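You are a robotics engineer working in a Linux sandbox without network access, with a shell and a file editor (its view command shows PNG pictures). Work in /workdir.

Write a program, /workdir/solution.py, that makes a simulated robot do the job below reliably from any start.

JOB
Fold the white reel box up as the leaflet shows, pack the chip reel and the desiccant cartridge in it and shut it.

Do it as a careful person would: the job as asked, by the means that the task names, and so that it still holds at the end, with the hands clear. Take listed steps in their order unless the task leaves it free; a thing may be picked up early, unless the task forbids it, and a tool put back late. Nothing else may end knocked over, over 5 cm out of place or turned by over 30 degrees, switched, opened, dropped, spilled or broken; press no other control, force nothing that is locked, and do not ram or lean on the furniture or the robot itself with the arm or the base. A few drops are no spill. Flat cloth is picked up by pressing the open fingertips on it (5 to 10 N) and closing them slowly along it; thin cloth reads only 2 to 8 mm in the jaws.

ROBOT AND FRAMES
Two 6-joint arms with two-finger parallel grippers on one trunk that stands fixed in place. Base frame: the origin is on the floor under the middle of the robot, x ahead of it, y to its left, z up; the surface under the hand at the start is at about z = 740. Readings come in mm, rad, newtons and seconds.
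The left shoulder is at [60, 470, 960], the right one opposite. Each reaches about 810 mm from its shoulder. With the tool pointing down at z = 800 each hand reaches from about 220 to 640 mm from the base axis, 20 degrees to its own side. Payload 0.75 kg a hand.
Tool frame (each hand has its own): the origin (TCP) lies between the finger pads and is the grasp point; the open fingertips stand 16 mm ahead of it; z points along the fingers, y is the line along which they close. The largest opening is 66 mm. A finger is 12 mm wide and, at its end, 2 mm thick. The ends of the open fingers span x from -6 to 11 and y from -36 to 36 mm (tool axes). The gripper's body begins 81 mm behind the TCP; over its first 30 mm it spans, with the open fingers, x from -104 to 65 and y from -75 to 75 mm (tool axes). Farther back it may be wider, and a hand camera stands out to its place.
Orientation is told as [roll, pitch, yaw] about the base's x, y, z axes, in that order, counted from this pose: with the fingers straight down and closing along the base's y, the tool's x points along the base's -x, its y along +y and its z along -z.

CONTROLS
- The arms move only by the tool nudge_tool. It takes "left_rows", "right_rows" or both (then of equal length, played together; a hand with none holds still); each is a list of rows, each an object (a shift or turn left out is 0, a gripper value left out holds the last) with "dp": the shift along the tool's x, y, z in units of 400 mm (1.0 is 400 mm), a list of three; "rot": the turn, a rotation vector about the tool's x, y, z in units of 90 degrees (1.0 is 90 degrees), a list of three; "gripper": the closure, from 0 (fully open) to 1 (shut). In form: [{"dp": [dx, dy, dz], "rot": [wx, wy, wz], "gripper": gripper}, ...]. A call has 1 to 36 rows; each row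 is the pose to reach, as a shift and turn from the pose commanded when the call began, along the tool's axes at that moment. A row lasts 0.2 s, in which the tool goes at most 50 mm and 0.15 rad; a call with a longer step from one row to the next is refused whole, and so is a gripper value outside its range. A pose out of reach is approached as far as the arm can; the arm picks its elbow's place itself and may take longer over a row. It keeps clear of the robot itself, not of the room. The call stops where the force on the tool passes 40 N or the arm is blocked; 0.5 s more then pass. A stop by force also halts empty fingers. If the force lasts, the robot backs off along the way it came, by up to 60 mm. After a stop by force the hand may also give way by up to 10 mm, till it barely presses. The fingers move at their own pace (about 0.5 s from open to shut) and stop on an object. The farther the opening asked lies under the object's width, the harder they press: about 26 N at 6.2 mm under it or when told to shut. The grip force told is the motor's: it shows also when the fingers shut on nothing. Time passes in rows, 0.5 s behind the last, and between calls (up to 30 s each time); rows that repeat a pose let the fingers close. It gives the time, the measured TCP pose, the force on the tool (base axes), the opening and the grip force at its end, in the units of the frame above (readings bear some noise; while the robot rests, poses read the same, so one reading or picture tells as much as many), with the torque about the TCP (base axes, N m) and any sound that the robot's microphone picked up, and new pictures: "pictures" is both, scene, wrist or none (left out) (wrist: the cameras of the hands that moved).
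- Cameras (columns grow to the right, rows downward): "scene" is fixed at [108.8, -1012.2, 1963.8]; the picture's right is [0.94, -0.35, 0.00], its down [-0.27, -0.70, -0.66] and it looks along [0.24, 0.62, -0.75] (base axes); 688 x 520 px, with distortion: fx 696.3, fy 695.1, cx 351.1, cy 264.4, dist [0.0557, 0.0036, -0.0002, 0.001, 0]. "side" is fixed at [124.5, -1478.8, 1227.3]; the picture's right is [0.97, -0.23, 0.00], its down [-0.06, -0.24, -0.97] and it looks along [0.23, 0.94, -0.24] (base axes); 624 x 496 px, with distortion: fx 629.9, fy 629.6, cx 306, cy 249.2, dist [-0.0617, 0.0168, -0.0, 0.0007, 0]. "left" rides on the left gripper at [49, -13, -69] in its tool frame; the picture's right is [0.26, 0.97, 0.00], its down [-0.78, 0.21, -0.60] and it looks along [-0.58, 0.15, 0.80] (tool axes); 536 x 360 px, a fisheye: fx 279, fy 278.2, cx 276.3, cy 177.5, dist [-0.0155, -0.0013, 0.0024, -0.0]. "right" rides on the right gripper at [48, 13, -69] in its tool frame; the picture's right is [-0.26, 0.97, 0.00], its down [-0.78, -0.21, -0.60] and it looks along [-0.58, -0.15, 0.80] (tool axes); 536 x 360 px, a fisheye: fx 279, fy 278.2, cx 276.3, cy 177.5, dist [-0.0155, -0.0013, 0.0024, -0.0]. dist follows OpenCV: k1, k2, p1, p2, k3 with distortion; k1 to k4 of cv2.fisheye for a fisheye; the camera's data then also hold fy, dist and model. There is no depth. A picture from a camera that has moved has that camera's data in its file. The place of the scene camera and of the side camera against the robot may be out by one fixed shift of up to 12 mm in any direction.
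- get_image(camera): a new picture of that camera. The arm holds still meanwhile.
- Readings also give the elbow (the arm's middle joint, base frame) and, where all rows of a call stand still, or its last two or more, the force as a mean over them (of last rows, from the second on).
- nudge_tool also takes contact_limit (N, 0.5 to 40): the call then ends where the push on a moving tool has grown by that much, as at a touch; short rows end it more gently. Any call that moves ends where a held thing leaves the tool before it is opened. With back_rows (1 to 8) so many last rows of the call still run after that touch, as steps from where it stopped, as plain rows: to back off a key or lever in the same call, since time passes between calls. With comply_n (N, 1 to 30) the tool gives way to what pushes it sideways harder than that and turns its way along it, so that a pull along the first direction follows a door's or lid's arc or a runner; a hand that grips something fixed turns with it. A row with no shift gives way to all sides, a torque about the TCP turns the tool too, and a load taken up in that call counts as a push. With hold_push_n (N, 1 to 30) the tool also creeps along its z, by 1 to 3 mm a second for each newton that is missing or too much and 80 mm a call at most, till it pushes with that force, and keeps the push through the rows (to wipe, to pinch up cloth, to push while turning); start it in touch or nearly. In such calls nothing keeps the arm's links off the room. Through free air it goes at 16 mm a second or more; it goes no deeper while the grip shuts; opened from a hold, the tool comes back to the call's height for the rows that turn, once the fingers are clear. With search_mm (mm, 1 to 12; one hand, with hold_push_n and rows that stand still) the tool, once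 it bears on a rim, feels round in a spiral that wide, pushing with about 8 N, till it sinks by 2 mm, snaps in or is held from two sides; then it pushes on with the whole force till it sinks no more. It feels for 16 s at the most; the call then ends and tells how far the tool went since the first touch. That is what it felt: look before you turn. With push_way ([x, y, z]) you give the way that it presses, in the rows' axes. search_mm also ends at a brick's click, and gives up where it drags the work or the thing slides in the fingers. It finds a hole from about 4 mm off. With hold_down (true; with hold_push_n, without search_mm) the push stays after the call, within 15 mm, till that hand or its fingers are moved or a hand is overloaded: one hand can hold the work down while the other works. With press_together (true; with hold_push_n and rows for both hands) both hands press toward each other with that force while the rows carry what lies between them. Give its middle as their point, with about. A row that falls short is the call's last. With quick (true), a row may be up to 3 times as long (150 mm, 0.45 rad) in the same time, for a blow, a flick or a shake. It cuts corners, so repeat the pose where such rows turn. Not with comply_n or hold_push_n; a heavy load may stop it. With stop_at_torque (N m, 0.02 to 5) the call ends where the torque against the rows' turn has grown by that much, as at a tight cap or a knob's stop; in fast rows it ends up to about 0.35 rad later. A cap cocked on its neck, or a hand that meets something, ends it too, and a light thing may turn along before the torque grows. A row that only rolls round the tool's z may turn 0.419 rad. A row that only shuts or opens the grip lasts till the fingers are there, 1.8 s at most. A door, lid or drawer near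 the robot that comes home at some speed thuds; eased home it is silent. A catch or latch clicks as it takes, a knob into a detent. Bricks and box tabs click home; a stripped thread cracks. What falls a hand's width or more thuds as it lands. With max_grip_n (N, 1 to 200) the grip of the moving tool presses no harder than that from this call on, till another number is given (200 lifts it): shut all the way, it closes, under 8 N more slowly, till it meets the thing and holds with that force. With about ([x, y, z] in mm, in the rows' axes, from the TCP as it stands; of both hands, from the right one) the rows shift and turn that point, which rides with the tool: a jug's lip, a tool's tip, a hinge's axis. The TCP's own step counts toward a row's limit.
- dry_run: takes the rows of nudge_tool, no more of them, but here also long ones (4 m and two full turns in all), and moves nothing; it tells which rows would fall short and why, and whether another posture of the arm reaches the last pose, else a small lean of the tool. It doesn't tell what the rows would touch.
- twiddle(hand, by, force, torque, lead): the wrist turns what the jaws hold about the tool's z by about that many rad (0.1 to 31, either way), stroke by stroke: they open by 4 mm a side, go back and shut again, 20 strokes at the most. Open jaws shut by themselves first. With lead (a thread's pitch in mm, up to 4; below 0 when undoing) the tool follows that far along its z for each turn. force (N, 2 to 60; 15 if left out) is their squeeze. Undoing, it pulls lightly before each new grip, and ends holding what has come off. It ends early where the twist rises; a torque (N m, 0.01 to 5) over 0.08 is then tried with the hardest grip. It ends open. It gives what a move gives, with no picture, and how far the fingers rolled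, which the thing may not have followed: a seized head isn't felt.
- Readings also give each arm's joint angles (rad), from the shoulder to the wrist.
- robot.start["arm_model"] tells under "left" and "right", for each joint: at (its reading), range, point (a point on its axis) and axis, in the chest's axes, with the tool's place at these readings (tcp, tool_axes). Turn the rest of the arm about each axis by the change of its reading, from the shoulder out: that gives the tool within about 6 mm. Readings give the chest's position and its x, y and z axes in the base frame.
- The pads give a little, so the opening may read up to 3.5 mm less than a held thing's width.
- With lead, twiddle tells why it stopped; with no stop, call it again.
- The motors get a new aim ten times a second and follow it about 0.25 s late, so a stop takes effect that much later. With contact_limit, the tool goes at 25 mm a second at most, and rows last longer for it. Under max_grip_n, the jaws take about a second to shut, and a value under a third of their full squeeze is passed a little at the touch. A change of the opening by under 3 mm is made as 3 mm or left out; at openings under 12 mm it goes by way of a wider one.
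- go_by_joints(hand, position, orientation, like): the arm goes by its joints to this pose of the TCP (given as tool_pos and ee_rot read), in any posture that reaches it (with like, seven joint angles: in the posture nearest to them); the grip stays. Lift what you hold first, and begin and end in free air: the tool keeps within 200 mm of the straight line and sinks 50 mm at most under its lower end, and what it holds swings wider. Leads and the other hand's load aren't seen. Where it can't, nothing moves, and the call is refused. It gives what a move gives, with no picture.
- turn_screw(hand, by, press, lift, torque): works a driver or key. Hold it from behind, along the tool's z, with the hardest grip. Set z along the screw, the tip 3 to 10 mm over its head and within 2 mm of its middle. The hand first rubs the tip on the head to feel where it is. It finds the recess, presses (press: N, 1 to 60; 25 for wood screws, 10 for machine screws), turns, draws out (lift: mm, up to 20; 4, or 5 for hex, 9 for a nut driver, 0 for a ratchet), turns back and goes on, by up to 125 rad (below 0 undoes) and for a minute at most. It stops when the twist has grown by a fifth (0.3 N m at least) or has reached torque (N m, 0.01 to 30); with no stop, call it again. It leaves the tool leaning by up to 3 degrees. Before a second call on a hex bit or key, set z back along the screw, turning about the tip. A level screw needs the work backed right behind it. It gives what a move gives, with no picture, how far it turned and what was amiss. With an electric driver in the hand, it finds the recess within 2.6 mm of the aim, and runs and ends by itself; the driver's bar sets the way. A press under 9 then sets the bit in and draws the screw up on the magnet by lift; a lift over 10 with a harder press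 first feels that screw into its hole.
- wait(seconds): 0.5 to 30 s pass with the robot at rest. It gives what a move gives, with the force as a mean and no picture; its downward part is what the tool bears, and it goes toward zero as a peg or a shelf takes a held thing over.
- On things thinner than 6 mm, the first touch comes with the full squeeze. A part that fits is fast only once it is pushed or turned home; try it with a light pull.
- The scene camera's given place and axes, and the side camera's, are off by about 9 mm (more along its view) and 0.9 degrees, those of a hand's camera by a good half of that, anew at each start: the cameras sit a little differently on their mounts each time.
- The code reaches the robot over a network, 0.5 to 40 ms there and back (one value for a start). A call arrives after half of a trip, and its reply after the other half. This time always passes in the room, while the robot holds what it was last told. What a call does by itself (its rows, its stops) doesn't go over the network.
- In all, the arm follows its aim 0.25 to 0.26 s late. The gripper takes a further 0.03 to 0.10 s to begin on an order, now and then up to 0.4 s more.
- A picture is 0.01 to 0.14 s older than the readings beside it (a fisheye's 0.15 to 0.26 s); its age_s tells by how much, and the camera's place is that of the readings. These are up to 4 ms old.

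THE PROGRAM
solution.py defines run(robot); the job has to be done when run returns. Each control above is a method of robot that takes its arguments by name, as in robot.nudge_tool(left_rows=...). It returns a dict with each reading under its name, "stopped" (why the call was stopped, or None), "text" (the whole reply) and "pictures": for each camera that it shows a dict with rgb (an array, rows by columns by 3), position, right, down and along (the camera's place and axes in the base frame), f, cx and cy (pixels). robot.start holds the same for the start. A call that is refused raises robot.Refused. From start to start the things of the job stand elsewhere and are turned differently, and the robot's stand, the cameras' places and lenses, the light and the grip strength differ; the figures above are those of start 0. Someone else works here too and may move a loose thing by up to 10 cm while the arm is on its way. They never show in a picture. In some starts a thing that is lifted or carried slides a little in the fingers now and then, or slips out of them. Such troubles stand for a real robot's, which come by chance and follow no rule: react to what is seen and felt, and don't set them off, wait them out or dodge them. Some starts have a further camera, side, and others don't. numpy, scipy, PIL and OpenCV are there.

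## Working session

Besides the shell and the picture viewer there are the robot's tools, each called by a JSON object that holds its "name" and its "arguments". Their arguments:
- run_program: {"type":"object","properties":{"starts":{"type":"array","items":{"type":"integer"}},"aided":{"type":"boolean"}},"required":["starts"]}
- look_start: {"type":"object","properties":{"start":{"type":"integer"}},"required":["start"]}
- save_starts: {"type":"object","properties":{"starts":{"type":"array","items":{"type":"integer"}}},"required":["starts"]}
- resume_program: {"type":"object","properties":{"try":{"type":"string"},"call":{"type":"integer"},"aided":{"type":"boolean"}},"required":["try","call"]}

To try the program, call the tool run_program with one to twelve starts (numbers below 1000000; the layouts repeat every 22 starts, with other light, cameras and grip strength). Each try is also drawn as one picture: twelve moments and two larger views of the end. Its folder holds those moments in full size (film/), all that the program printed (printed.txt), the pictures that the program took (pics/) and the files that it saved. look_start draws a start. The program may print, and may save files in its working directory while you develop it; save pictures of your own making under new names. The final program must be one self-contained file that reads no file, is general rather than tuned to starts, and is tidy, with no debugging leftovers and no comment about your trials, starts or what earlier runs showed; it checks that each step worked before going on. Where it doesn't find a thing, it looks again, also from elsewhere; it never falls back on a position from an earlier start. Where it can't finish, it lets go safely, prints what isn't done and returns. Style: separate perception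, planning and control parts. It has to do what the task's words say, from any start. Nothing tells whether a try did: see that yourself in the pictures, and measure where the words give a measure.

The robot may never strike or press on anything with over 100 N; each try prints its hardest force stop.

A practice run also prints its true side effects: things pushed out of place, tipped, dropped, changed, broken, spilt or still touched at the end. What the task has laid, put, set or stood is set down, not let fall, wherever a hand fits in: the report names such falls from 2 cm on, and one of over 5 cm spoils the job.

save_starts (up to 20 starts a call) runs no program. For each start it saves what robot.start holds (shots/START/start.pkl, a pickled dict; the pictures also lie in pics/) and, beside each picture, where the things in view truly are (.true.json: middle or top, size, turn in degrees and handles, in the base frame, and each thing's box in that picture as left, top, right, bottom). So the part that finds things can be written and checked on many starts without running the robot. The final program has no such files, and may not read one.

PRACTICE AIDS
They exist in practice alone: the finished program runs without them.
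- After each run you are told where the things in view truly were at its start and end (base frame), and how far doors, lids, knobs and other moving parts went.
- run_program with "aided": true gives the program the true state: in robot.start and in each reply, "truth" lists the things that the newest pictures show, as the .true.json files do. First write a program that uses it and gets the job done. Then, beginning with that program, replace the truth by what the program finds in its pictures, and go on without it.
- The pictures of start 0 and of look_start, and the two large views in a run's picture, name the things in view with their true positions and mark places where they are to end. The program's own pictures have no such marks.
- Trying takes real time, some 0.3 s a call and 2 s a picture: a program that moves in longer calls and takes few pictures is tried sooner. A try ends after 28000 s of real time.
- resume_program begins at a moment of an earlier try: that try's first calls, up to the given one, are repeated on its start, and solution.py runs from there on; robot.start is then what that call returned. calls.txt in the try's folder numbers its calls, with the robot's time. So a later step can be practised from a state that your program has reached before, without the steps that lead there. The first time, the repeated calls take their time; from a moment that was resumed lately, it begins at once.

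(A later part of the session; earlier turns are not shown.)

```bash
cd /workdir && cp solution.py solution_146.py && sed -n 1340,1400p solution.py
```

```text
    beside = over[0].shifted(-35 * inward, force=NO_FORCE, pace=20)
    return [[beside.shifted(40 * EZ, pace=30)], [beside, *over], down, [astride(0, 7, press=15, hold=22)], regrip,
            [astride(30, 9, hold=3), astride(30, 90).but(pace=20)]]


def seat_path(box, finger, lean):
    """Press on the top of the double wall with both fingertips, to drive its tabs home."""
    R = turn(box.way(1, 0), lean) @ hand_axes(-EZ, finger * box.way(1, 0))
    top = Aim(box.at(0, -INNER_FACE - 3, WALL + CARD), R, fingertip(), pace=4)
    return [[top.shifted(40 * EZ, pace=30)], [top.shifted(6 * EZ, pace=15), top.but(force=-14 * EZ, hold=3)],
            [top, top.shifted(40 * EZ, pace=20)]]


def raise_path(box, along, finger, swing, flat):
    """Lift a flat lid by its flap, which leaves a gap under it;
    from there push it up with shut jaws till the back wall stands."""
    def hand(lean):
        closing = box.way(0, *polar(1, -lean))
        return turn(closing, swing) @ hand_axes(np.cross(closing, box.way(1, 0)), finger * closing)

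    def held(back, gap=0, pull=2, hold=0):
        flap = box.angles['flap'] - back / 3
        shape = box.folded({'back': back, 'lid': back / 12, 'flap': flap})
        return Aim(shape.at(along, FLAP_V + 30, CARD / 2, 'flap'), hand(90 - flap - back), vec(TIP_X, 0, 2), gap,
                   pull * shape.frames['back'][0][:, 1], 20, hold)

    def lifted(back, lid, force=1., pace=14):
        shape, lean = box.folded({'back': back, 'lid': lid}), np.interp(back + lid, (5, 20, 124), (48, 60, 62))
        point = shape.at(along, FLAP_V, 0, 'lid') - box.way(0, *polar(28, max(back + lid, 111 - lean)))
        point[2] = max(point[2], TABLE + 3)
        return Aim(point, hand(lean), gap=0, force=force * shape.frames['lid'][0][:, 2], pace=pace)

    astride, let_go, under = held(0, 30, 0), held(8, 34, 0, 2), lifted(4, 0, 0, 8)
    arc = [lifted(*step) for step in ((8, 1), (16, 3), (30, 6), (48, 9), (68, 11), (88, 13), (90, 24))]
    down = [lifted(*step, 0, 20) for step in ((80, 16), (55, 10), (28, 6))]
    by_flap = [[astride.shifted(-45 * astride.R[:, 2])],
               [astride, held(0, 0, 0, 3), held(8), held(22), held(35), held(48, hold=10)],
               [held(35), held(22), held(8, 0, 0), let_go, let_go.shifted(-45 * let_go.R[:, 2])]]
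    from_below = [[under.shifted(box.way(0, 60, 50), pace=20)], [under.shifted(box.way(0, 35, 3), pace=20), under, *arc],
                  [*down, down[-1].shifted(box.way(0, 70, 45), pace=25)]]
    return by_flap + from_below if flat else from_below


def shut_path(box, finger, swing):
    """Push the lid over close to its hinge, till it is ajar and the other finger stands behind the back wall;
    then bear down on it. A lid that has been over before gives way too easily for that, so the other finger
    first stands the back wall up."""
    def hand(degrees):
        closing = box.way(0, *polar(1, np.interp(degrees, (50, 110, 120, 164), (105, 116, 124, 156))))
        return turn(closing, swing) @ hand_axes(np.cross(box.way(1, 0), closing), finger * closing)

    def pushed(back, lid, radius, force):
        shape = box.folded({'back': back, 'lid': lid})
        return Aim(shape.at(0, LID_V + radius, -1, 'lid'), hand(back + lid),
                   fingertip(finger), force=force * shape.frames['lid'][0][:, 2], pace=9)

    def propped(back, force):
        return Aim(crease.at(41, back, 2), hand(back + lid - 15),
                   fingertip(-finger), force=force * crease.normal(back), pace=6)

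    back, lid, crease = box.angles['back'], box.angles['lid'], Crease.of(box, 'back', 0)
```

{"name": "run_program", "arguments": {"starts": [129,124,110,111,112,113,114,115,116,117,118,119]}}

```text
start 129: the program ran to its end; ended at 1864 s after 761 calls; force stops 0; side effects: none; picture: runs/146_start129/film.png
truly, at the start (base frame, mm): white reel box middle [406.0, -68.0, 741.0], turned 6.0 degrees; chip reel middle [649.0, -297.0, 835.0], turned -12.0 degrees; white reel box inside top [406.0, -67.0, 743.0], turned 6.0 degrees; desiccant cartridge middle [415.0, 452.0, 748.0], turned -67.0 degrees; white reel box left back ear middle [260.0, 54.0, 741.0], turned to 0.0 degrees (shut 90.0, open 0.0); white reel box left lid wing middle [255.0, 190.0, 741.0], turned to 0.0 degrees (shut 90.0, open 0.0); white reel box back wall middle [392.0, 68.0, 741.0], turned to -0.0 degrees (shut 90.0, open 0.0); white reel box lid middle [377.0, 199.0, 741.0], turned to 0.0 degrees (shut 90.0, open 0.0); white reel box left side middle [275.0, -82.0, 741.0], turned to 0.0 degrees (shut 90.0, open 0.0); white reel box right back ear middle [523.0, 82.0, 741.0], turned to 0.0 degrees (shut 90.0, open 0.0); white reel box lid flap middle [364.0, 326.0, 741.0], turned to 0.0 degrees (shut 90.0, open 0.0); white reel box right lid wing middle [499.0, 216.0, 741.0], turned to 0.0 degrees (shut 90.0, open 0.0); white reel box right side middle [538.0, -54.0, 741.0], turned to 0.0 degrees (shut 90.0, open 0.0)
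truly, at the end (base frame, mm): white reel box middle [413.0, -14.0, 741.0], turned 1.0 degrees; chip reel middle [414.0, -4.0, 752.0], turned -28.0 degrees; white reel box inside top [413.0, -12.0, 743.0], turned 1.0 degrees; desiccant cartridge middle [406.0, -17.0, 770.0], turned -88.0 degrees; white reel box wall top middle [414.0, -122.0, 793.0], turned to 86.8 degrees (shut 90.0, open 0.0); white reel box front wall middle [414.0, -126.0, 767.0], turned to 89.5 degrees (shut 90.0, open 0.0); white reel box inner wall middle [414.0, -118.0, 768.0], turned to 92.4 degrees (shut 90.0, open 0.0); white reel box left front ear middle [336.0, -123.0, 767.0], turned to 89.6 degrees (shut 90.0, open 0.0); white reel box lid flap middle [414.0, -114.0, 765.0], turned to 85.7 degrees (shut 90.0, open 0.0); white reel box right front ear middle [490.0, -121.0, 766.0], turned to 89.6 degrees (shut 90.0, open 0.0); white reel box back wall middle [411.0, 99.0, 767.0], turned to 87.7 degrees (shut 90.0, open 0.0); white reel box left back ear middle [333.0, 94.0, 767.0], turned to 89.4 degrees (shut 90.0, open 0.0); reel holder middle [648.0, -297.0, 761.0], turned -102.0 degrees; white reel box right back ear middle [489.0, 95.0, 766.0], turned to 89.5 degrees (shut 90.0, open 0.0)
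truly, parts that move: white reel box left back ear turns from 90 (shut) to 0 (open) degrees: 0 at the start, -57.7 to 141.7 on the way, 89.4 at the end; white reel box left lid wing turns from 90 (shut) to 0 (open) degrees: 0 at the start, 0 to 161.6 on the way, 96.4 at the end; white reel box back wall turns from 90 (shut) to 0 (open) degrees: -0 at the start, -3.9 to 90.5 on the way, 87.7 at the end; white reel box lid turns from 90 (shut) to 0 (open) degrees: 0 at the start, -5.9 to 94.1 on the way, 94.1 at the end; white reel box left side turns from 90 (shut) to 0 (open) degrees: 0 at the start, 0 to 154.4 on the way, 89.6 at the end; white reel box right back ear turns from 90 (shut) to 0 (open) degrees: 0 at the start, -68.8 to 146.6 on the way, 89.5 at the end; white reel box lid flap turns from 90 (shut) to 0 (open) degrees: 0 at the start, 0 to 128.3 on the way, 85.7 at the end; white reel box right lid wing turns from 90 (shut) to 0 (open) degrees: 0 at the start, 0 to 158.1 on the way, 94.3 at the end
folding flap: the wall is not between the fingers
The box is folded, packed and shut.

start 124: the program ran to its end; ended at 1937 s after 823 calls; force stops 0; side effects: none; picture: runs/146_start124/film.png
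truly, at the start (base frame, mm): white reel box middle [421.0, -126.0, 741.0], turned 24.0 degrees; chip reel middle [582.0, -443.0, 835.0], turned 31.0 degrees; white reel box inside top [420.0, -125.0, 743.0], turned 24.0 degrees; desiccant cartridge middle [267.0, 421.0, 748.0], turned 91.0 degrees; white reel box back wall middle [366.0, -1.0, 741.0], turned to -0.0 degrees (shut 90.0, open 0.0); white reel box lid middle [312.0, 120.0, 741.0], turned to 0.0 degrees (shut 90.0, open 0.0); white reel box left back ear middle [245.0, -54.0, 741.0], turned to 0.0 degrees (shut 90.0, open 0.0); white reel box left lid wing middle [199.0, 74.0, 741.0], turned to 0.0 degrees (shut 90.0, open 0.0); white reel box right lid wing middle [423.0, 173.0, 741.0], turned to 0.0 degrees (shut 90.0, open 0.0); white reel box right back ear middle [487.0, 52.0, 741.0], turned to 0.0 degrees (shut 90.0, open 0.0); white reel box lid flap middle [261.0, 237.0, 741.0], turned to 0.0 degrees (shut 90.0, open 0.0); white reel box left side middle [300.0, -180.0, 741.0], turned to 0.0 degrees (shut 90.0, open 0.0); white reel box right side middle [542.0, -73.0, 741.0], turned to 0.0 degrees (shut 90.0, open 0.0)
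truly, at the end (base frame, mm): white reel box middle [417.0, -11.0, 741.0], turned 2.0 degrees; chip reel middle [421.0, -11.0, 752.0], turned -41.0 degrees; white reel box inside top [417.0, -9.0, 743.0], turned 2.0 degrees; desiccant cartridge middle [419.0, -8.0, 770.0], turned -86.0 degrees; reel holder middle [581.0, -444.0, 761.0], turned -59.0 degrees; white reel box wall top middle [422.0, -119.0, 793.0], turned to 87.6 degrees (shut 90.0, open 0.0); white reel box front wall middle [422.0, -123.0, 767.0], turned to 89.5 degrees (shut 90.0, open 0.0); white reel box left front ear middle [345.0, -122.0, 766.0], turned to 89.6 degrees (shut 90.0, open 0.0); white reel box inner wall middle [421.0, -115.0, 768.0], turned to 91.6 degrees (shut 90.0, open 0.0); white reel box lid flap middle [421.0, -111.0, 765.0], turned to 85.7 degrees (shut 90.0, open 0.0); white reel box right front ear middle [498.0, -116.0, 766.0], turned to 89.6 degrees (shut 90.0, open 0.0); white reel box back wall middle [412.0, 102.0, 767.0], turned to 87.7 degrees (shut 90.0, open 0.0); white reel box left back ear middle [335.0, 94.0, 766.0], turned to 89.5 degrees (shut 90.0, open 0.0); white reel box right back ear middle [490.0, 101.0, 766.0], turned to 89.5 degrees (shut 90.0, open 0.0)
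truly, parts that move: white reel box back wall turns from 90 (shut) to 0 (open) degrees: -0 at the start, -3.6 to 90.5 on the way, 87.7 at the end; white reel box lid turns from 90 (shut) to 0 (open) degrees: 0 at the start, -5.7 to 94.1 on the way, 94.1 at the end; white reel box left back ear turns from 90 (shut) to 0 (open) degrees: 0 at the start, -55.4 to 147 on the way, 89.5 at the end; white reel box left lid wing turns from 90 (shut) to 0 (open) degrees: 0 at the start, 0 to 161.6 on the way, 96.3 at the end; white reel box right lid wing turns from 90 (shut) to 0 (open) degrees: 0 at the start, 0 to 158.5 on the way, 94.4 at the end; white reel box right back ear turns from 90 (shut) to 0 (open) degrees: 0 at the start, -66.7 to 147.9 on the way, 89.5 at the end; white reel box lid flap turns from 90 (shut) to 0 (open) degrees: 0 at the start, 0 to 124.8 on the way, 85.7 at the end; white reel box left side turns from 90 (shut) to 0 (open) degrees: 0 at the start, 0 to 153.7 on the way, 91 at the end
folding side-: the wall is not between the fingers
The box is folded, packed and shut.

start 110: the program ran to its end; ended at 1769 s after 692 calls; force stops 1, the hardest at 40 N; side effects: none; picture: runs/146_start110/film.png
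truly, at the start (base frame, mm): white reel box middle [437.0, -51.0, 741.0], turned 13.0 degrees; chip reel middle [527.0, -387.0, 835.0], turned 13.0 degrees; white reel box inside top [436.0, -50.0, 743.0], turned 13.0 degrees; desiccant cartridge middle [558.0, 379.0, 748.0], turned 62.0 degrees; white reel box left front ear middle [339.0, -215.0, 741.0], turned to 0.0 degrees (shut 90.0, open 0.0); white reel box front wall middle [468.0, -185.0, 741.0], turned to -0.0 degrees (shut 90.0, open 0.0); white reel box wall top middle [474.0, -213.0, 741.0], turned to -0.0 degrees (shut 90.0, open 0.0); white reel box inner wall middle [481.0, -241.0, 741.0], turned to 0.0 degrees (shut 90.0, open 0.0); white reel box left side middle [308.0, -81.0, 741.0], turned to 0.0 degrees (shut 90.0, open 0.0); white reel box back wall middle [406.0, 82.0, 741.0], turned to -0.0 degrees (shut 90.0, open 0.0); white reel box left back ear middle [277.0, 52.0, 741.0], turned to 0.0 degrees (shut 90.0, open 0.0); white reel box lid middle [376.0, 211.0, 741.0], turned to 0.0 degrees (shut 90.0, open 0.0); white reel box left lid wing middle [256.0, 187.0, 741.0], turned to 0.0 degrees (shut 90.0, open 0.0); white reel box right front ear middle [597.0, -155.0, 741.0], turned to 0.0 degrees (shut 90.0, open 0.0); white reel box right back ear middle [535.0, 112.0, 741.0], turned to 0.0 degrees (shut 90.0, open 0.0); reel holder middle [526.0, -387.0, 761.0], turned -77.0 degrees
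truly, at the end (base frame, mm): white reel box middle [417.0, -11.0, 741.0], turned 2.0 degrees; chip reel middle [418.0, -11.0, 752.0], turned -43.0 degrees; white reel box inside top [417.0, -9.0, 743.0], turned 2.0 degrees; desiccant cartridge middle [417.0, -6.0, 770.0], turned 92.0 degrees; reel holder middle [526.0, -388.0, 761.0], turned -77.0 degrees; white reel box wall top middle [420.0, -119.0, 793.0], turned to 87.8 degrees (shut 90.0, open 0.0); white reel box front wall middle [420.0, -123.0, 767.0], turned to 89.4 degrees (shut 90.0, open 0.0); white reel box left front ear middle [342.0, -121.0, 767.0], turned to 89.6 degrees (shut 90.0, open 0.0); white reel box inner wall middle [419.0, -115.0, 768.0], turned to 91.4 degrees (shut 90.0, open 0.0); white reel box lid flap middle [419.0, -111.0, 765.0], turned to 85.7 degrees (shut 90.0, open 0.0); white reel box back wall middle [414.0, 102.0, 767.0], turned to 87.7 degrees (shut 90.0, open 0.0); white reel box right front ear middle [496.0, -117.0, 766.0], turned to 89.6 degrees (shut 90.0, open 0.0); white reel box left back ear middle [336.0, 96.0, 767.0], turned to 89.5 degrees (shut 90.0, open 0.0); white reel box right back ear middle [491.0, 100.0, 766.0], turned to 89.5 degrees (shut 90.0, open 0.0)
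truly, parts that move: white reel box left front ear turns from 90 (shut) to 0 (open) degrees: 0 at the start, -78.9 to 149.3 on the way, 89.6 at the end; white reel box front wall turns from 90 (shut) to 0 (open) degrees: -0 at the start, -0 to 90.5 on the way, 89.4 at the end; white reel box wall top turns from 90 (shut) to 0 (open) degrees: -0 at the start, -0 to 98.6 on the way, 87.8 at the end; white reel box inner wall turns from 90 (shut) to 0 (open) degrees: 0 at the start, 0 to 109.7 on the way, 91.4 at the end; white reel box left side turns from 90 (shut) to 0 (open) degrees: 0 at the start, 0 to 161.2 on the way, 89.9 at the end; white reel box back wall turns from 90 (shut) to 0 (open) degrees: -0 at the start, -3.6 to 90.5 on the way, 87.7 at the end; white reel box left back ear turns from 90 (shut) to 0 (open) degrees: 0 at the start, -78.9 to 143.3 on the way, 89.5 at the end; white reel box lid turns from 90 (shut) to 0 (open) degrees: 0 at the start, -2.2 to 94.1 on the way, 94.1 at the end
The box is folded, packed and shut.

start 111: the program ran to its end; ended at 1854 s after 752 calls; force stops 1, the hardest at 40 N; side effects: none; picture: runs/146_start111/film.png
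truly, at the start (base frame, mm): white reel box middle [397.0, -148.0, 741.0], turned 12.0 degrees; chip reel middle [391.0, -429.0, 835.0], turned 30.0 degrees; white reel box inside top [396.0, -146.0, 743.0], turned 12.0 degrees; desiccant cartridge middle [569.0, 283.0, 748.0], turned -124.0 degrees; white reel box wall top middle [431.0, -311.0, 741.0], turned to -0.0 degrees (shut 90.0, open 0.0); white reel box front wall middle [425.0, -282.0, 741.0], turned to -0.0 degrees (shut 90.0, open 0.0); white reel box inner wall middle [437.0, -338.0, 741.0], turned to 0.0 degrees (shut 90.0, open 0.0); white reel box back wall middle [368.0, -14.0, 741.0], turned to -0.0 degrees (shut 90.0, open 0.0); reel holder middle [390.0, -430.0, 761.0], turned -60.0 degrees; white reel box lid middle [341.0, 115.0, 741.0], turned to 0.0 degrees (shut 90.0, open 0.0); white reel box left front ear middle [296.0, -310.0, 741.0], turned to 0.0 degrees (shut 90.0, open 0.0); white reel box left back ear middle [239.0, -42.0, 741.0], turned to 0.0 degrees (shut 90.0, open 0.0); white reel box right front ear middle [555.0, -255.0, 741.0], turned to 0.0 degrees (shut 90.0, open 0.0); white reel box right back ear middle [497.0, 13.0, 741.0], turned to 0.0 degrees (shut 90.0, open 0.0); white reel box left lid wing middle [220.0, 93.0, 741.0], turned to 0.0 degrees (shut 90.0, open 0.0); white reel box right lid wing middle [460.0, 144.0, 741.0], turned to 0.0 degrees (shut 90.0, open 0.0)
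truly, at the end (base frame, mm): white reel box middle [413.0, -10.0, 741.0], turned 2.0 degrees; chip reel middle [415.0, -10.0, 752.0], turned -43.0 degrees; white reel box inside top [413.0, -8.0, 743.0], turned 2.0 degrees; desiccant cartridge middle [413.0, -6.0, 770.0], turned 122.0 degrees; reel holder middle [390.0, -430.0, 761.0], turned -60.0 degrees; white reel box wall top middle [417.0, -118.0, 793.0], turned to 87.6 degrees (shut 90.0, open 0.0); white reel box front wall middle [417.0, -122.0, 767.0], turned to 89.4 degrees (shut 90.0, open 0.0); white reel box left front ear middle [340.0, -121.0, 767.0], turned to 89.6 degrees (shut 90.0, open 0.0); white reel box inner wall middle [417.0, -115.0, 768.0], turned to 91.6 degrees (shut 90.0, open 0.0); white reel box lid flap middle [417.0, -110.0, 765.0], turned to 85.7 degrees (shut 90.0, open 0.0); white reel box right front ear middle [494.0, -115.0, 767.0], turned to 89.6 degrees (shut 90.0, open 0.0); white reel box back wall middle [409.0, 103.0, 767.0], turned to 87.7 degrees (shut 90.0, open 0.0); white reel box left back ear middle [331.0, 96.0, 767.0], turned to 89.5 degrees (shut 90.0, open 0.0); white reel box right back ear middle [486.0, 101.0, 767.0], turned to 89.5 degrees (shut 90.0, open 0.0)
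truly, parts that move: white reel box wall top turns from 90 (shut) to 0 (open) degrees: -0 at the start, -0 to 98.1 on the way, 87.6 at the end; white reel box front wall turns from 90 (shut) to 0 (open) degrees: -0 at the start, -0.1 to 90.8 on the way, 89.4 at the end; white reel box inner wall turns from 90 (shut) to 0 (open) degrees: 0 at the start, 0 to 109.5 on the way, 91.6 at the end; white reel box back wall turns from 90 (shut) to 0 (open) degrees: -0 at the start, -3.5 to 90.5 on the way, 87.7 at the end; white reel box lid turns from 90 (shut) to 0 (open) degrees: 0 at the start, -2.1 to 94.1 on the way, 94.1 at the end; white reel box left front ear turns from 90 (shut) to 0 (open) degrees: 0 at the start, -65.3 to 150.8 on the way, 89.6 at the end; white reel box left back ear turns from 90 (shut) to 0 (open) degrees: 0 at the start, -65.2 to 144.8 on the way, 89.5 at the end; white reel box right front ear turns from 90 (shut) to 0 (open) degrees: 0 at the start, -66.2 to 148.5 on the way, 89.6 at the end
folding side+: stopped in row 6 (right hand): the force on the tool passed its limit at 40 N (the readings are from after the stop); the commanded pose is now the measured one
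The box is folded, packed and shut.

start 112: the program ran to its end; ended at 2336 s after 895 calls; force stops 0; side effects: none; picture: runs/146_start112/film.png
truly, at the start (base frame, mm): white reel box middle [436.0, 159.0, 741.0], turned 26.0 degrees; chip reel middle [405.0, -291.0, 835.0], turned 1.0 degrees; white reel box inside top [435.0, 161.0, 743.0], turned 26.0 degrees; desiccant cartridge middle [554.0, 492.0, 748.0], turned -111.0 degrees; white reel box back wall middle [375.0, 283.0, 741.0], turned to -0.0 degrees (shut 90.0, open 0.0); white reel box right back ear middle [494.0, 340.0, 741.0], turned to 0.0 degrees (shut 90.0, open 0.0); white reel box left front ear middle [378.0, -22.0, 741.0], turned to 0.0 degrees (shut 90.0, open 0.0); white reel box lid middle [317.0, 401.0, 741.0], turned to 0.0 degrees (shut 90.0, open 0.0); white reel box right lid wing middle [426.0, 458.0, 741.0], turned to 0.0 degrees (shut 90.0, open 0.0); white reel box left side middle [317.0, 101.0, 741.0], turned to 0.0 degrees (shut 90.0, open 0.0); white reel box right side middle [554.0, 218.0, 741.0], turned to 0.0 degrees (shut 90.0, open 0.0); white reel box left back ear middle [257.0, 224.0, 741.0], turned to 0.0 degrees (shut 90.0, open 0.0); white reel box left lid wing middle [206.0, 350.0, 741.0], turned to 0.0 degrees (shut 90.0, open 0.0); white reel box front wall middle [496.0, 36.0, 741.0], turned to -0.0 degrees (shut 90.0, open 0.0); white reel box wall top middle [509.0, 10.0, 741.0], turned to -0.0 degrees (shut 90.0, open 0.0); white reel box lid flap middle [261.0, 516.0, 741.0], turned to 0.0 degrees (shut 90.0, open 0.0)
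truly, at the end (base frame, mm): white reel box middle [413.0, 9.0, 741.0], turned 0.0 degrees; chip reel middle [420.0, 12.0, 752.0], turned -47.0 degrees; white reel box inside top [413.0, 11.0, 743.0], turned 0.0 degrees; desiccant cartridge middle [411.0, 9.0, 770.0], turned 119.0 degrees; reel holder middle [403.0, -291.0, 761.0], turned -89.0 degrees; white reel box wall top middle [413.0, -99.0, 793.0], turned to 87.3 degrees (shut 90.0, open 0.0); white reel box back wall middle [413.0, 122.0, 767.0], turned to 87.6 degrees (shut 90.0, open 0.0); white reel box left back ear middle [335.0, 118.0, 767.0], turned to 89.5 degrees (shut 90.0, open 0.0); white reel box front wall middle [413.0, -103.0, 767.0], turned to 89.4 degrees (shut 90.0, open 0.0); white reel box right back ear middle [491.0, 118.0, 767.0], turned to 89.5 degrees (shut 90.0, open 0.0); white reel box inner wall middle [413.0, -95.0, 768.0], turned to 91.9 degrees (shut 90.0, open 0.0); white reel box left front ear middle [335.0, -99.0, 767.0], turned to 89.6 degrees (shut 90.0, open 0.0); white reel box lid flap middle [413.0, -91.0, 765.0], turned to 85.7 degrees (shut 90.0, open 0.0); white reel box right front ear middle [490.0, -99.0, 767.0], turned to 89.6 degrees (shut 90.0, open 0.0)
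truly, parts that move: white reel box back wall turns from 90 (shut) to 0 (open) degrees: -0 at the start, -3.4 to 90.5 on the way, 87.6 at the end; white reel box right back ear turns from 90 (shut) to 0 (open) degrees: 0 at the start, -64.2 to 153.3 on the way, 89.5 at the end; white reel box left front ear turns from 90 (shut) to 0 (open) degrees: 0 at the start, -62.1 to 145.3 on the way, 89.6 at the end; white reel box lid turns from 90 (shut) to 0 (open) degrees: 0 at the start, -7.1 to 94.2 on the way, 94.1 at the end; white reel box right lid wing turns from 90 (shut) to 0 (open) degrees: 0 at the start, 0 to 151.7 on the way, 90.3 at the end; white reel box left side turns from 90 (shut) to 0 (open) degrees: 0 at the start, 0 to 155.7 on the way, 89.6 at the end; white reel box right side turns from 90 (shut) to 0 (open) degrees: 0 at the start, 0 to 157.4 on the way, 90.4 at the end; white reel box left back ear turns from 90 (shut) to 0 (open) degrees: 0 at the start, -62 to 148.8 on the way, 89.5 at the end
The box is folded, packed and shut.

start 113: the program ran to its end; ended at 1880 s after 744 calls; force stops 0; side effects: none; picture: runs/146_start113/film.png
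truly, at the start (base frame, mm): white reel box middle [465.0, -149.0, 741.0], turned 11.0 degrees; chip reel middle [525.0, -423.0, 835.0], turned -7.0 degrees; white reel box inside top [465.0, -147.0, 743.0], turned 11.0 degrees; desiccant cartridge middle [531.0, 311.0, 748.0], turned 30.0 degrees; reel holder middle [524.0, -423.0, 761.0], turned -97.0 degrees; white reel box inner wall middle [502.0, -340.0, 741.0], turned to 0.0 degrees (shut 90.0, open 0.0); white reel box wall top middle [497.0, -312.0, 741.0], turned to -0.0 degrees (shut 90.0, open 0.0); white reel box front wall middle [491.0, -283.0, 741.0], turned to -0.0 degrees (shut 90.0, open 0.0); white reel box left front ear middle [362.0, -309.0, 741.0], turned to 0.0 degrees (shut 90.0, open 0.0); white reel box left lid wing middle [293.0, 96.0, 741.0], turned to 0.0 degrees (shut 90.0, open 0.0); white reel box lid middle [414.0, 116.0, 741.0], turned to 0.0 degrees (shut 90.0, open 0.0); white reel box left back ear middle [309.0, -40.0, 741.0], turned to 0.0 degrees (shut 90.0, open 0.0); white reel box back wall middle [439.0, -14.0, 741.0], turned to -0.0 degrees (shut 90.0, open 0.0); white reel box right front ear middle [621.0, -258.0, 741.0], turned to 0.0 degrees (shut 90.0, open 0.0); white reel box lid flap middle [389.0, 241.0, 741.0], turned to 0.0 degrees (shut 90.0, open 0.0); white reel box left side middle [335.0, -174.0, 741.0], turned to 0.0 degrees (shut 90.0, open 0.0)
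truly, at the end (base frame, mm): white reel box middle [407.0, -18.0, 741.0], turned 1.0 degrees; chip reel middle [409.0, -10.0, 752.0], turned -42.0 degrees; white reel box inside top [407.0, -16.0, 743.0], turned 1.0 degrees; desiccant cartridge middle [405.0, -24.0, 770.0], turned 92.0 degrees; reel holder middle [524.0, -423.0, 761.0], turned -97.0 degrees; white reel box wall top middle [408.0, -126.0, 793.0], turned to 88.7 degrees (shut 90.0, open 0.0); white reel box front wall middle [408.0, -129.0, 767.0], turned to 89.4 degrees (shut 90.0, open 0.0); white reel box inner wall middle [408.0, -122.0, 768.0], turned to 90.5 degrees (shut 90.0, open 0.0); white reel box left front ear middle [332.0, -127.0, 767.0], turned to 89.6 degrees (shut 90.0, open 0.0); white reel box lid flap middle [408.0, -118.0, 765.0], turned to 85.7 degrees (shut 90.0, open 0.0); white reel box right front ear middle [485.0, -125.0, 767.0], turned to 89.6 degrees (shut 90.0, open 0.0); white reel box back wall middle [405.0, 95.0, 767.0], turned to 87.7 degrees (shut 90.0, open 0.0); white reel box left back ear middle [328.0, 90.0, 767.0], turned to 89.5 degrees (shut 90.0, open 0.0); white reel box right back ear middle [483.0, 92.0, 767.0], turned to 89.5 degrees (shut 90.0, open 0.0)
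truly, parts that move: white reel box inner wall turns from 90 (shut) to 0 (open) degrees: 0 at the start, 0 to 109.3 on the way, 90.5 at the end; white reel box wall top turns from 90 (shut) to 0 (open) degrees: -0 at the start, -0.1 to 98 on the way, 88.7 at the end; white reel box front wall turns from 90 (shut) to 0 (open) degrees: -0 at the start, -0 to 90.7 on the way, 89.4 at the end; white reel box left front ear turns from 90 (shut) to 0 (open) degrees: 0 at the start, -58.5 to 144.1 on the way, 89.6 at the end; white reel box left lid wing turns from 90 (shut) to 0 (open) degrees: 0 at the start, -0.1 to 159 on the way, 94.8 at the end; white reel box lid turns from 90 (shut) to 0 (open) degrees: 0 at the start, -2.2 to 94.2 on the way, 94.1 at the end; white reel box left back ear turns from 90 (shut) to 0 (open) degrees: 0 at the start, -58.4 to 152.6 on the way, 89.5 at the end; white reel box back wall turns from 90 (shut) to 0 (open) degrees: -0 at the start, -3.7 to 90.5 on the way, 87.7 at the end
The box is folded, packed and shut.

start 114: the program ran to its end; ended at 1794 s after 722 calls; force stops 0; side effects: none; picture: runs/146_start114/film.png
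truly, at the start (base frame, mm): white reel box middle [366.0, -94.0, 741.0], turned -5.0 degrees; chip reel middle [580.0, -347.0, 835.0], turned 1.0 degrees; white reel box inside top [367.0, -92.0, 743.0], turned -5.0 degrees; desiccant cartridge middle [557.0, 426.0, 748.0], turned -124.0 degrees; white reel box back wall middle [378.0, 43.0, 741.0], turned to -0.0 degrees (shut 90.0, open 0.0); white reel box lid middle [390.0, 174.0, 741.0], turned to 0.0 degrees (shut 90.0, open 0.0); white reel box left lid wing middle [268.0, 188.0, 741.0], turned to 0.0 degrees (shut 90.0, open 0.0); white reel box left back ear middle [247.0, 54.0, 741.0], turned to 0.0 degrees (shut 90.0, open 0.0); white reel box right lid wing middle [512.0, 167.0, 741.0], turned to 0.0 degrees (shut 90.0, open 0.0); white reel box right back ear middle [510.0, 31.0, 741.0], turned to 0.0 degrees (shut 90.0, open 0.0); white reel box lid flap middle [401.0, 301.0, 741.0], turned to 0.0 degrees (shut 90.0, open 0.0); white reel box left side middle [235.0, -83.0, 741.0], turned to 0.0 degrees (shut 90.0, open 0.0); white reel box right side middle [498.0, -105.0, 741.0], turned to 0.0 degrees (shut 90.0, open 0.0); box leaflet middle [707.0, 17.0, 873.0], turned -90.0 degrees; white reel box front wall middle [355.0, -231.0, 741.0], turned to -0.0 degrees (shut 90.0, open 0.0); white reel box left front ear middle [223.0, -220.0, 741.0], turned to -0.0 degrees (shut 90.0, open 0.0)
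truly, at the end (base frame, mm): white reel box middle [415.0, -36.0, 741.0], turned 2.0 degrees; chip reel middle [418.0, -33.0, 752.0], turned -42.0 degrees; white reel box inside top [415.0, -34.0, 743.0], turned 2.0 degrees; desiccant cartridge middle [412.0, -35.0, 770.0], turned 122.0 degrees; white reel box wall top middle [419.0, -144.0, 793.0], turned to 84.7 degrees (shut 90.0, open 0.0); reel holder middle [579.0, -347.0, 761.0], turned -89.0 degrees; white reel box front wall middle [419.0, -148.0, 767.0], turned to 89.5 degrees (shut 90.0, open 0.0); white reel box left front ear middle [342.0, -147.0, 766.0], turned to 89.6 degrees (shut 90.0, open 0.0); white reel box inner wall middle [419.0, -141.0, 768.0], turned to 94.4 degrees (shut 90.0, open 0.0); white reel box lid flap middle [419.0, -136.0, 765.0], turned to 85.7 degrees (shut 90.0, open 0.0); white reel box right front ear middle [496.0, -141.0, 767.0], turned to 89.6 degrees (shut 90.0, open 0.0); white reel box back wall middle [410.0, 76.0, 767.0], turned to 87.7 degrees (shut 90.0, open 0.0); white reel box left back ear middle [333.0, 69.0, 766.0], turned to 89.5 degrees (shut 90.0, open 0.0); white reel box right back ear middle [488.0, 75.0, 767.0], turned to 89.5 degrees (shut 90.0, open 0.0); white reel box lid middle [414.0, -29.0, 789.0], turned to 94.1 degrees (shut 90.0, open 0.0)
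truly, parts that move: white reel box back wall turns from 90 (shut) to 0 (open) degrees: -0 at the start, -3.6 to 90.5 on the way, 87.7 at the end; white reel box lid turns from 90 (shut) to 0 (open) degrees: 0 at the start, -5.9 to 94.1 on the way, 94.1 at the end; white reel box left lid wing turns from 90 (shut) to 0 (open) degrees: 0 at the start, 0 to 162.8 on the way, 97.2 at the end; white reel box left back ear turns from 90 (shut) to 0 (open) degrees: 0 at the start, -55.8 to 150.2 on the way, 89.5 at the end; white reel box right lid wing turns from 90 (shut) to 0 (open) degrees: 0 at the start, 0 to 160 on the way, 95.3 at the end; white reel box right back ear turns from 90 (shut) to 0 (open) degrees: 0 at the start, -64.5 to 145.8 on the way, 89.5 at the end; white reel box lid flap turns from 90 (shut) to 0 (open) degrees: 0 at the start, 0 to 127.1 on the way, 85.7 at the end; white reel box left side turns from 90 (shut) to 0 (open) degrees: 0 at the start, 0 to 153.8 on the way, 91.2 at the end
The box is folded, packed and shut.

start 115: the program ran to its end; ended at 1943 s after 788 calls; force stops 1, the hardest at 40 N; side effects: none; picture: runs/146_start115/film.png
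truly, at the start (base frame, mm): white reel box middle [474.0, -44.0, 741.0], turned 18.0 degrees; chip reel middle [617.0, -295.0, 835.0], turned 28.0 degrees; white reel box inside top [473.0, -43.0, 743.0], turned 18.0 degrees; desiccant cartridge middle [329.0, 446.0, 748.0], turned -167.0 degrees; white reel box left back ear middle [305.0, 45.0, 741.0], turned to 0.0 degrees (shut 90.0, open 0.0); white reel box left lid wing middle [272.0, 177.0, 741.0], turned to 0.0 degrees (shut 90.0, open 0.0); white reel box back wall middle [431.0, 86.0, 741.0], turned to -0.0 degrees (shut 90.0, open 0.0); white reel box lid middle [390.0, 212.0, 741.0], turned to 0.0 degrees (shut 90.0, open 0.0); white reel box left side middle [348.0, -85.0, 741.0], turned to 0.0 degrees (shut 90.0, open 0.0); white reel box right back ear middle [556.0, 127.0, 741.0], turned to 0.0 degrees (shut 90.0, open 0.0); white reel box right lid wing middle [505.0, 253.0, 741.0], turned to 0.0 degrees (shut 90.0, open 0.0); white reel box lid flap middle [350.0, 333.0, 741.0], turned to 0.0 degrees (shut 90.0, open 0.0); white reel box right side middle [599.0, -3.0, 741.0], turned to 0.0 degrees (shut 90.0, open 0.0); white reel box left front ear middle [391.0, -216.0, 741.0], turned to 0.0 degrees (shut 90.0, open 0.0); white reel box front wall middle [516.0, -175.0, 741.0], turned to -0.0 degrees (shut 90.0, open 0.0)
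truly, at the end (base frame, mm): white reel box middle [414.0, -14.0, 741.0], turned 1.0 degrees; chip reel middle [418.0, -16.0, 752.0], turned -58.0 degrees; white reel box inside top [414.0, -12.0, 743.0], turned 1.0 degrees; desiccant cartridge middle [413.0, -5.0, 770.0], turned 123.0 degrees; white reel box wall top middle [416.0, -123.0, 793.0], turned to 87.1 degrees (shut 90.0, open 0.0); white reel box front wall middle [416.0, -126.0, 767.0], turned to 89.5 degrees (shut 90.0, open 0.0); white reel box left front ear middle [339.0, -124.0, 767.0], turned to 89.6 degrees (shut 90.0, open 0.0); white reel box inner wall middle [416.0, -119.0, 768.0], turned to 92.1 degrees (shut 90.0, open 0.0); reel holder middle [615.0, -296.0, 761.0], turned -62.0 degrees; white reel box lid flap middle [416.0, -114.0, 765.0], turned to 85.7 degrees (shut 90.0, open 0.0); white reel box right front ear middle [493.0, -121.0, 767.0], turned to 89.6 degrees (shut 90.0, open 0.0); white reel box back wall middle [412.0, 98.0, 767.0], turned to 87.7 degrees (shut 90.0, open 0.0); white reel box left back ear middle [334.0, 93.0, 767.0], turned to 89.5 degrees (shut 90.0, open 0.0); white reel box right back ear middle [490.0, 96.0, 767.0], turned to 89.5 degrees (shut 90.0, open 0.0)
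truly, parts that move: white reel box left back ear turns from 90 (shut) to 0 (open) degrees: 0 at the start, -64.6 to 146.1 on the way, 89.5 at the end; white reel box left lid wing turns from 90 (shut) to 0 (open) degrees: 0 at the start, 0 to 159.1 on the way, 94.9 at the end; white reel box back wall turns from 90 (shut) to 0 (open) degrees: -0 at the start, -3.5 to 90.5 on the way, 87.7 at the end; white reel box lid turns from 90 (shut) to 0 (open) degrees: 0 at the start, -5.9 to 94.1 on the way, 94.1 at the end; white reel box left side turns from 90 (shut) to 0 (open) degrees: 0 at the start, 0 to 156.5 on the way, 90.6 at the end; white reel box right back ear turns from 90 (shut) to 0 (open) degrees: 0 at the start, -70.3 to 146.8 on the way, 89.5 at the end; white reel box right lid wing turns from 90 (shut) to 0 (open) degrees: 0 at the start, 0 to 158.6 on the way, 94.5 at the end; white reel box lid flap turns from 90 (shut) to 0 (open) degrees: 0 at the start, 0 to 124.6 on the way, 85.7 at the end
The box is folded, packed and shut.

start 116: the program ran to its end; ended at 1684 s after 669 calls; force stops 0; side effects: none; picture: runs/146_start116/film.png
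truly, at the start (base frame, mm): white reel box middle [459.0, -12.0, 741.0], turned -5.0 degrees; chip reel middle [393.0, -392.0, 835.0], turned -12.0 degrees; white reel box inside top [459.0, -11.0, 743.0], turned -5.0 degrees; desiccant cartridge middle [471.0, 480.0, 748.0], turned 122.0 degrees; white reel box left front ear middle [315.0, -137.0, 741.0], turned to 0.0 degrees (shut 90.0, open 0.0); white reel box left back ear middle [341.0, 136.0, 741.0], turned to 0.0 degrees (shut 90.0, open 0.0); white reel box left side middle [327.0, 0.0, 741.0], turned to 0.0 degrees (shut 90.0, open 0.0); white reel box front wall middle [446.0, -149.0, 741.0], turned to -0.0 degrees (shut 90.0, open 0.0); white reel box wall top middle [443.0, -178.0, 741.0], turned to -0.0 degrees (shut 90.0, open 0.0); white reel box inner wall middle [441.0, -206.0, 741.0], turned to 0.0 degrees (shut 90.0, open 0.0); white reel box left lid wing middle [363.0, 271.0, 741.0], turned to 0.0 degrees (shut 90.0, open 0.0); white reel box back wall middle [472.0, 124.0, 741.0], turned to -0.0 degrees (shut 90.0, open 0.0); white reel box lid middle [485.0, 256.0, 741.0], turned to 0.0 degrees (shut 90.0, open 0.0); white reel box right front ear middle [577.0, -162.0, 741.0], turned to 0.0 degrees (shut 90.0, open 0.0); white reel box right side middle [591.0, -25.0, 741.0], turned to 0.0 degrees (shut 90.0, open 0.0); reel holder middle [392.0, -392.0, 761.0], turned -102.0 degrees
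truly, at the end (base frame, mm): white reel box middle [412.0, -16.0, 741.0], turned 1.0 degrees; chip reel middle [410.0, -8.0, 752.0], turned -41.0 degrees; white reel box inside top [412.0, -14.0, 743.0], turned 1.0 degrees; desiccant cartridge middle [418.0, -16.0, 770.0], turned 93.0 degrees; reel holder middle [392.0, -392.0, 761.0], turned -102.0 degrees; white reel box wall top middle [414.0, -124.0, 793.0], turned to 88.7 degrees (shut 90.0, open 0.0); white reel box front wall middle [414.0, -128.0, 767.0], turned to 89.4 degrees (shut 90.0, open 0.0); white reel box left front ear middle [337.0, -126.0, 767.0], turned to 89.6 degrees (shut 90.0, open 0.0); white reel box inner wall middle [414.0, -120.0, 768.0], turned to 90.5 degrees (shut 90.0, open 0.0); white reel box lid flap middle [414.0, -116.0, 765.0], turned to 85.7 degrees (shut 90.0, open 0.0); white reel box right front ear middle [491.0, -123.0, 767.0], turned to 89.6 degrees (shut 90.0, open 0.0); white reel box back wall middle [409.0, 97.0, 767.0], turned to 87.7 degrees (shut 90.0, open 0.0); white reel box left back ear middle [332.0, 91.0, 767.0], turned to 89.5 degrees (shut 90.0, open 0.0); white reel box right back ear middle [487.0, 94.0, 767.0], turned to 89.5 degrees (shut 90.0, open 0.0)
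truly, parts that move: white reel box left front ear turns from 90 (shut) to 0 (open) degrees: 0 at the start, -62.6 to 149.8 on the way, 89.6 at the end; white reel box left back ear turns from 90 (shut) to 0 (open) degrees: 0 at the start, -62.6 to 145.2 on the way, 89.5 at the end; white reel box left side turns from 90 (shut) to 0 (open) degrees: 0 at the start, 0 to 155.9 on the way, 90.4 at the end; white reel box front wall turns from 90 (shut) to 0 (open) degrees: -0 at the start, -0 to 90.7 on the way, 89.4 at the end; white reel box wall top turns from 90 (shut) to 0 (open) degrees: -0 at the start, -0 to 98.4 on the way, 88.7 at the end; white reel box inner wall turns from 90 (shut) to 0 (open) degrees: 0 at the start, 0 to 109.3 on the way, 90.5 at the end; white reel box left lid wing turns from 90 (shut) to 0 (open) degrees: 0 at the start, 0 to 159.6 on the way, 95.1 at the end; white reel box back wall turns from 90 (shut) to 0 (open) degrees: -0 at the start, -3.5 to 90.5 on the way, 87.7 at the end
The box is folded, packed and shut.

start 117: the program ran to its end; ended at 1822 s after 722 calls; force stops 0; side effects: none; picture: runs/146_start117/film.png
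truly, at the start (base frame, mm): white reel box middle [426.0, -142.0, 741.0], turned -9.0 degrees; chip reel middle [424.0, -453.0, 835.0], turned -19.0 degrees; white reel box inside top [426.0, -140.0, 743.0], turned -9.0 degrees; desiccant cartridge middle [624.0, 326.0, 748.0], turned -29.0 degrees; white reel box front wall middle [405.0, -277.0, 741.0], turned to -0.0 degrees (shut 90.0, open 0.0); white reel box wall top middle [401.0, -306.0, 741.0], turned to -0.0 degrees (shut 90.0, open 0.0); white reel box inner wall middle [396.0, -334.0, 741.0], turned to 0.0 degrees (shut 90.0, open 0.0); white reel box left front ear middle [275.0, -257.0, 741.0], turned to 0.0 degrees (shut 90.0, open 0.0); white reel box left side middle [295.0, -121.0, 741.0], turned to 0.0 degrees (shut 90.0, open 0.0); white reel box right front ear middle [536.0, -298.0, 741.0], turned to 0.0 degrees (shut 90.0, open 0.0); reel holder middle [423.0, -453.0, 761.0], turned -109.0 degrees; white reel box right side middle [557.0, -162.0, 741.0], turned to 0.0 degrees (shut 90.0, open 0.0); white reel box back wall middle [447.0, -6.0, 741.0], turned to -0.0 degrees (shut 90.0, open 0.0); white reel box left back ear middle [316.0, 14.0, 741.0], turned to 0.0 degrees (shut 90.0, open 0.0); white reel box right back ear middle [577.0, -26.0, 741.0], turned to 0.0 degrees (shut 90.0, open 0.0)
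truly, at the end (base frame, mm): white reel box middle [408.0, -15.0, 741.0], turned 0.0 degrees; chip reel middle [406.0, -15.0, 752.0], turned -44.0 degrees; white reel box inside top [408.0, -13.0, 743.0], turned 0.0 degrees; desiccant cartridge middle [406.0, -12.0, 770.0], turned -90.0 degrees; reel holder middle [423.0, -453.0, 761.0], turned -109.0 degrees; white reel box wall top middle [407.0, -123.0, 793.0], turned to 86.9 degrees (shut 90.0, open 0.0); white reel box front wall middle [407.0, -127.0, 767.0], turned to 89.5 degrees (shut 90.0, open 0.0); white reel box inner wall middle [407.0, -120.0, 768.0], turned to 92.3 degrees (shut 90.0, open 0.0); white reel box left front ear middle [330.0, -123.0, 767.0], turned to 89.6 degrees (shut 90.0, open 0.0); white reel box lid flap middle [407.0, -115.0, 765.0], turned to 85.7 degrees (shut 90.0, open 0.0); white reel box back wall middle [408.0, 98.0, 767.0], turned to 87.6 degrees (shut 90.0, open 0.0); white reel box left back ear middle [330.0, 94.0, 767.0], turned to 89.5 degrees (shut 90.0, open 0.0); white reel box right back ear middle [485.0, 94.0, 767.0], turned to 89.5 degrees (shut 90.0, open 0.0)
truly, parts that move: white reel box front wall turns from 90 (shut) to 0 (open) degrees: -0 at the start, -0 to 90.7 on the way, 89.5 at the end; white reel box wall top turns from 90 (shut) to 0 (open) degrees: -0 at the start, -0.1 to 98.6 on the way, 86.9 at the end; white reel box inner wall turns from 90 (shut) to 0 (open) degrees: 0 at the start, 0 to 109.7 on the way, 92.3 at the end; white reel box left front ear turns from 90 (shut) to 0 (open) degrees: 0 at the start, -68.9 to 144.6 on the way, 89.6 at the end; white reel box left side turns from 90 (shut) to 0 (open) degrees: 0 at the start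, 0 to 157.8 on the way, 90.1 at the end; white reel box right front ear turns from 90 (shut) to 0 (open) degrees: 0 at the start, -69.7 to 152.6 on the way, 89.6 at the end; white reel box right side turns from 90 (shut) to 0 (open) degrees: 0 at the start, 0 to 158.1 on the way, 91 at the end; white reel box back wall turns from 90 (shut) to 0 (open) degrees: -0 at the start, -3.9 to 90.5 on the way, 87.6 at the end
rolling the front wall in: a pose was out of reach
The box is folded, packed and shut.

start 118: the program ran to its end; ended at 1804 s after 715 calls; force stops 0; side effects: none; picture: runs/146_start118/film.png
truly, at the start (base frame, mm): white reel box middle [475.0, -7.0, 741.0], turned 14.0 degrees; chip reel middle [599.0, -306.0, 835.0], turned 37.0 degrees; white reel box inside top [475.0, -6.0, 743.0], turned 14.0 degrees; desiccant cartridge middle [382.0, 498.0, 748.0], turned -19.0 degrees; white reel box lid middle [409.0, 254.0, 741.0], turned to 0.0 degrees (shut 90.0, open 0.0); white reel box left lid wing middle [289.0, 227.0, 741.0], turned to 0.0 degrees (shut 90.0, open 0.0); white reel box back wall middle [441.0, 126.0, 741.0], turned to -0.0 degrees (shut 90.0, open 0.0); white reel box left back ear middle [313.0, 93.0, 741.0], turned to 0.0 degrees (shut 90.0, open 0.0); white reel box lid flap middle [377.0, 377.0, 741.0], turned to 0.0 degrees (shut 90.0, open 0.0); white reel box right lid wing middle [526.0, 287.0, 741.0], turned to 0.0 degrees (shut 90.0, open 0.0); white reel box right back ear middle [569.0, 158.0, 741.0], turned to 0.0 degrees (shut 90.0, open 0.0); white reel box left side middle [347.0, -40.0, 741.0], turned to 0.0 degrees (shut 90.0, open 0.0); white reel box right side middle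 [603.0, 25.0, 741.0], turned to 0.0 degrees (shut 90.0, open 0.0)
truly, at the end (base frame, mm): white reel box middle [417.0, -11.0, 741.0], turned 1.0 degrees; chip reel middle [420.0, -2.0, 752.0], turned -58.0 degrees; white reel box inside top [417.0, -10.0, 743.0], turned 1.0 degrees; desiccant cartridge middle [415.0, -17.0, 770.0], turned -88.0 degrees; white reel box wall top middle [420.0, -120.0, 793.0], turned to 86.8 degrees (shut 90.0, open 0.0); reel holder middle [597.0, -307.0, 761.0], turned -53.0 degrees; white reel box front wall middle [420.0, -123.0, 767.0], turned to 89.5 degrees (shut 90.0, open 0.0); white reel box left front ear middle [343.0, -121.0, 767.0], turned to 89.6 degrees (shut 90.0, open 0.0); white reel box inner wall middle [420.0, -116.0, 768.0], turned to 92.4 degrees (shut 90.0, open 0.0); white reel box lid flap middle [419.0, -111.0, 765.0], turned to 85.7 degrees (shut 90.0, open 0.0); white reel box right front ear middle [496.0, -118.0, 766.0], turned to 89.6 degrees (shut 90.0, open 0.0); white reel box back wall middle [415.0, 101.0, 767.0], turned to 87.6 degrees (shut 90.0, open 0.0); white reel box left back ear middle [337.0, 95.0, 767.0], turned to 89.5 degrees (shut 90.0, open 0.0); white reel box right back ear middle [492.0, 99.0, 766.0], turned to 89.5 degrees (shut 90.0, open 0.0)
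truly, parts that move: white reel box lid turns from 90 (shut) to 0 (open) degrees: 0 at the start, -2.4 to 94.2 on the way, 94.1 at the end; white reel box left lid wing turns from 90 (shut) to 0 (open) degrees: 0 at the start, 0 to 161.1 on the way, 96 at the end; white reel box back wall turns from 90 (shut) to 0 (open) degrees: -0 at the start, -3.6 to 90.5 on the way, 87.6 at the end; white reel box left back ear turns from 90 (shut) to 0 (open) degrees: 0 at the start, -75.9 to 148.1 on the way, 89.5 at the end; white reel box lid flap turns from 90 (shut) to 0 (open) degrees: 0 at the start, 0 to 126.2 on the way, 85.7 at the end; white reel box right lid wing turns from 90 (shut) to 0 (open) degrees: 0 at the start, 0 to 151.6 on the way, 90.3 at the end; white reel box right back ear turns from 90 (shut) to 0 (open) degrees: 0 at the start, -66 to 149.1 on the way, 89.5 at the end; white reel box left side turns from 90 (shut) to 0 (open) degrees: 0 at the start, 0 to 160.1 on the way, 90.5 at the end
The box is folded, packed and shut.

start 119: the program ran to its end; ended at 1898 s after 765 calls; force stops 0; side effects: none; picture: runs/146_start119/film.png
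truly, at the start (base frame, mm): white reel box middle [416.0, -117.0, 741.0], turned 10.0 degrees; chip reel middle [535.0, -374.0, 835.0], turned 15.0 degrees; white reel box inside top [415.0, -115.0, 743.0], turned 10.0 degrees; desiccant cartridge middle [532.0, 332.0, 748.0], turned 69.0 degrees; white reel box lid middle [369.0, 148.0, 741.0], turned to 0.0 degrees (shut 90.0, open 0.0); white reel box back wall middle [392.0, 18.0, 741.0], turned to -0.0 degrees (shut 90.0, open 0.0); white reel box left lid wing middle [248.0, 131.0, 741.0], turned to 0.0 degrees (shut 90.0, open 0.0); white reel box left back ear middle [262.0, -5.0, 741.0], turned to 0.0 degrees (shut 90.0, open 0.0); white reel box right lid wing middle [489.0, 173.0, 741.0], turned to 0.0 degrees (shut 90.0, open 0.0); white reel box lid flap middle [347.0, 274.0, 741.0], turned to 0.0 degrees (shut 90.0, open 0.0); white reel box right back ear middle [522.0, 41.0, 741.0], turned to 0.0 degrees (shut 90.0, open 0.0); white reel box left side middle [286.0, -140.0, 741.0], turned to 0.0 degrees (shut 90.0, open 0.0); white reel box right side middle [546.0, -94.0, 741.0], turned to 0.0 degrees (shut 90.0, open 0.0); box leaflet middle [729.0, 8.0, 873.0], turned -98.0 degrees; white reel box front wall middle [440.0, -252.0, 741.0], turned to -0.0 degrees (shut 90.0, open 0.0); white reel box left front ear middle [310.0, -275.0, 741.0], turned to 0.0 degrees (shut 90.0, open 0.0)
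truly, at the end (base frame, mm): white reel box middle [412.0, -11.0, 741.0], turned 2.0 degrees; chip reel middle [412.0, 0.0, 752.0], turned -43.0 degrees; white reel box inside top [412.0, -9.0, 743.0], turned 2.0 degrees; desiccant cartridge middle [412.0, -15.0, 770.0], turned 93.0 degrees; reel holder middle [533.0, -375.0, 761.0], turned -75.0 degrees; white reel box wall top middle [416.0, -119.0, 793.0], turned to 86.6 degrees (shut 90.0, open 0.0); white reel box front wall middle [416.0, -122.0, 767.0], turned to 89.5 degrees (shut 90.0, open 0.0); white reel box left front ear middle [339.0, -121.0, 767.0], turned to 89.6 degrees (shut 90.0, open 0.0); white reel box inner wall middle [416.0, -115.0, 768.0], turned to 92.6 degrees (shut 90.0, open 0.0); white reel box lid flap middle [416.0, -111.0, 765.0], turned to 85.7 degrees (shut 90.0, open 0.0); white reel box back wall middle [409.0, 102.0, 767.0], turned to 87.7 degrees (shut 90.0, open 0.0); white reel box left back ear middle [332.0, 95.0, 767.0], turned to 89.5 degrees (shut 90.0, open 0.0); white reel box right back ear middle [487.0, 100.0, 767.0], turned to 89.5 degrees (shut 90.0, open 0.0)
truly, parts that move: white reel box lid turns from 90 (shut) to 0 (open) degrees: 0 at the start, -5.4 to 94.1 on the way, 94.1 at the end; white reel box back wall turns from 90 (shut) to 0 (open) degrees: -0 at the start, -3.5 to 90.5 on the way, 87.7 at the end; white reel box left lid wing turns from 90 (shut) to 0 (open) degrees: 0 at the start, 0 to 159.1 on the way, 94.9 at the end; white reel box left back ear turns from 90 (shut) to 0 (open) degrees: 0 at the start, -74.6 to 145.7 on the way, 89.5 at the end; white reel box right lid wing turns from 90 (shut) to 0 (open) degrees: 0 at the start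, 0 to 159.4 on the way, 95 at the end; white reel box lid flap turns from 90 (shut) to 0 (open) degrees: 0 at the start, 0 to 126.9 on the way, 85.7 at the end; white reel box right back ear turns from 90 (shut) to 0 (open) degrees: 0 at the start, -65.6 to 148 on the way, 89.5 at the end; white reel box left side turns from 90 (shut) to 0 (open) degrees: 0 at the start, 0 to 159.6 on the way, 90.8 at the end
The box is folded, packed and shut.
```

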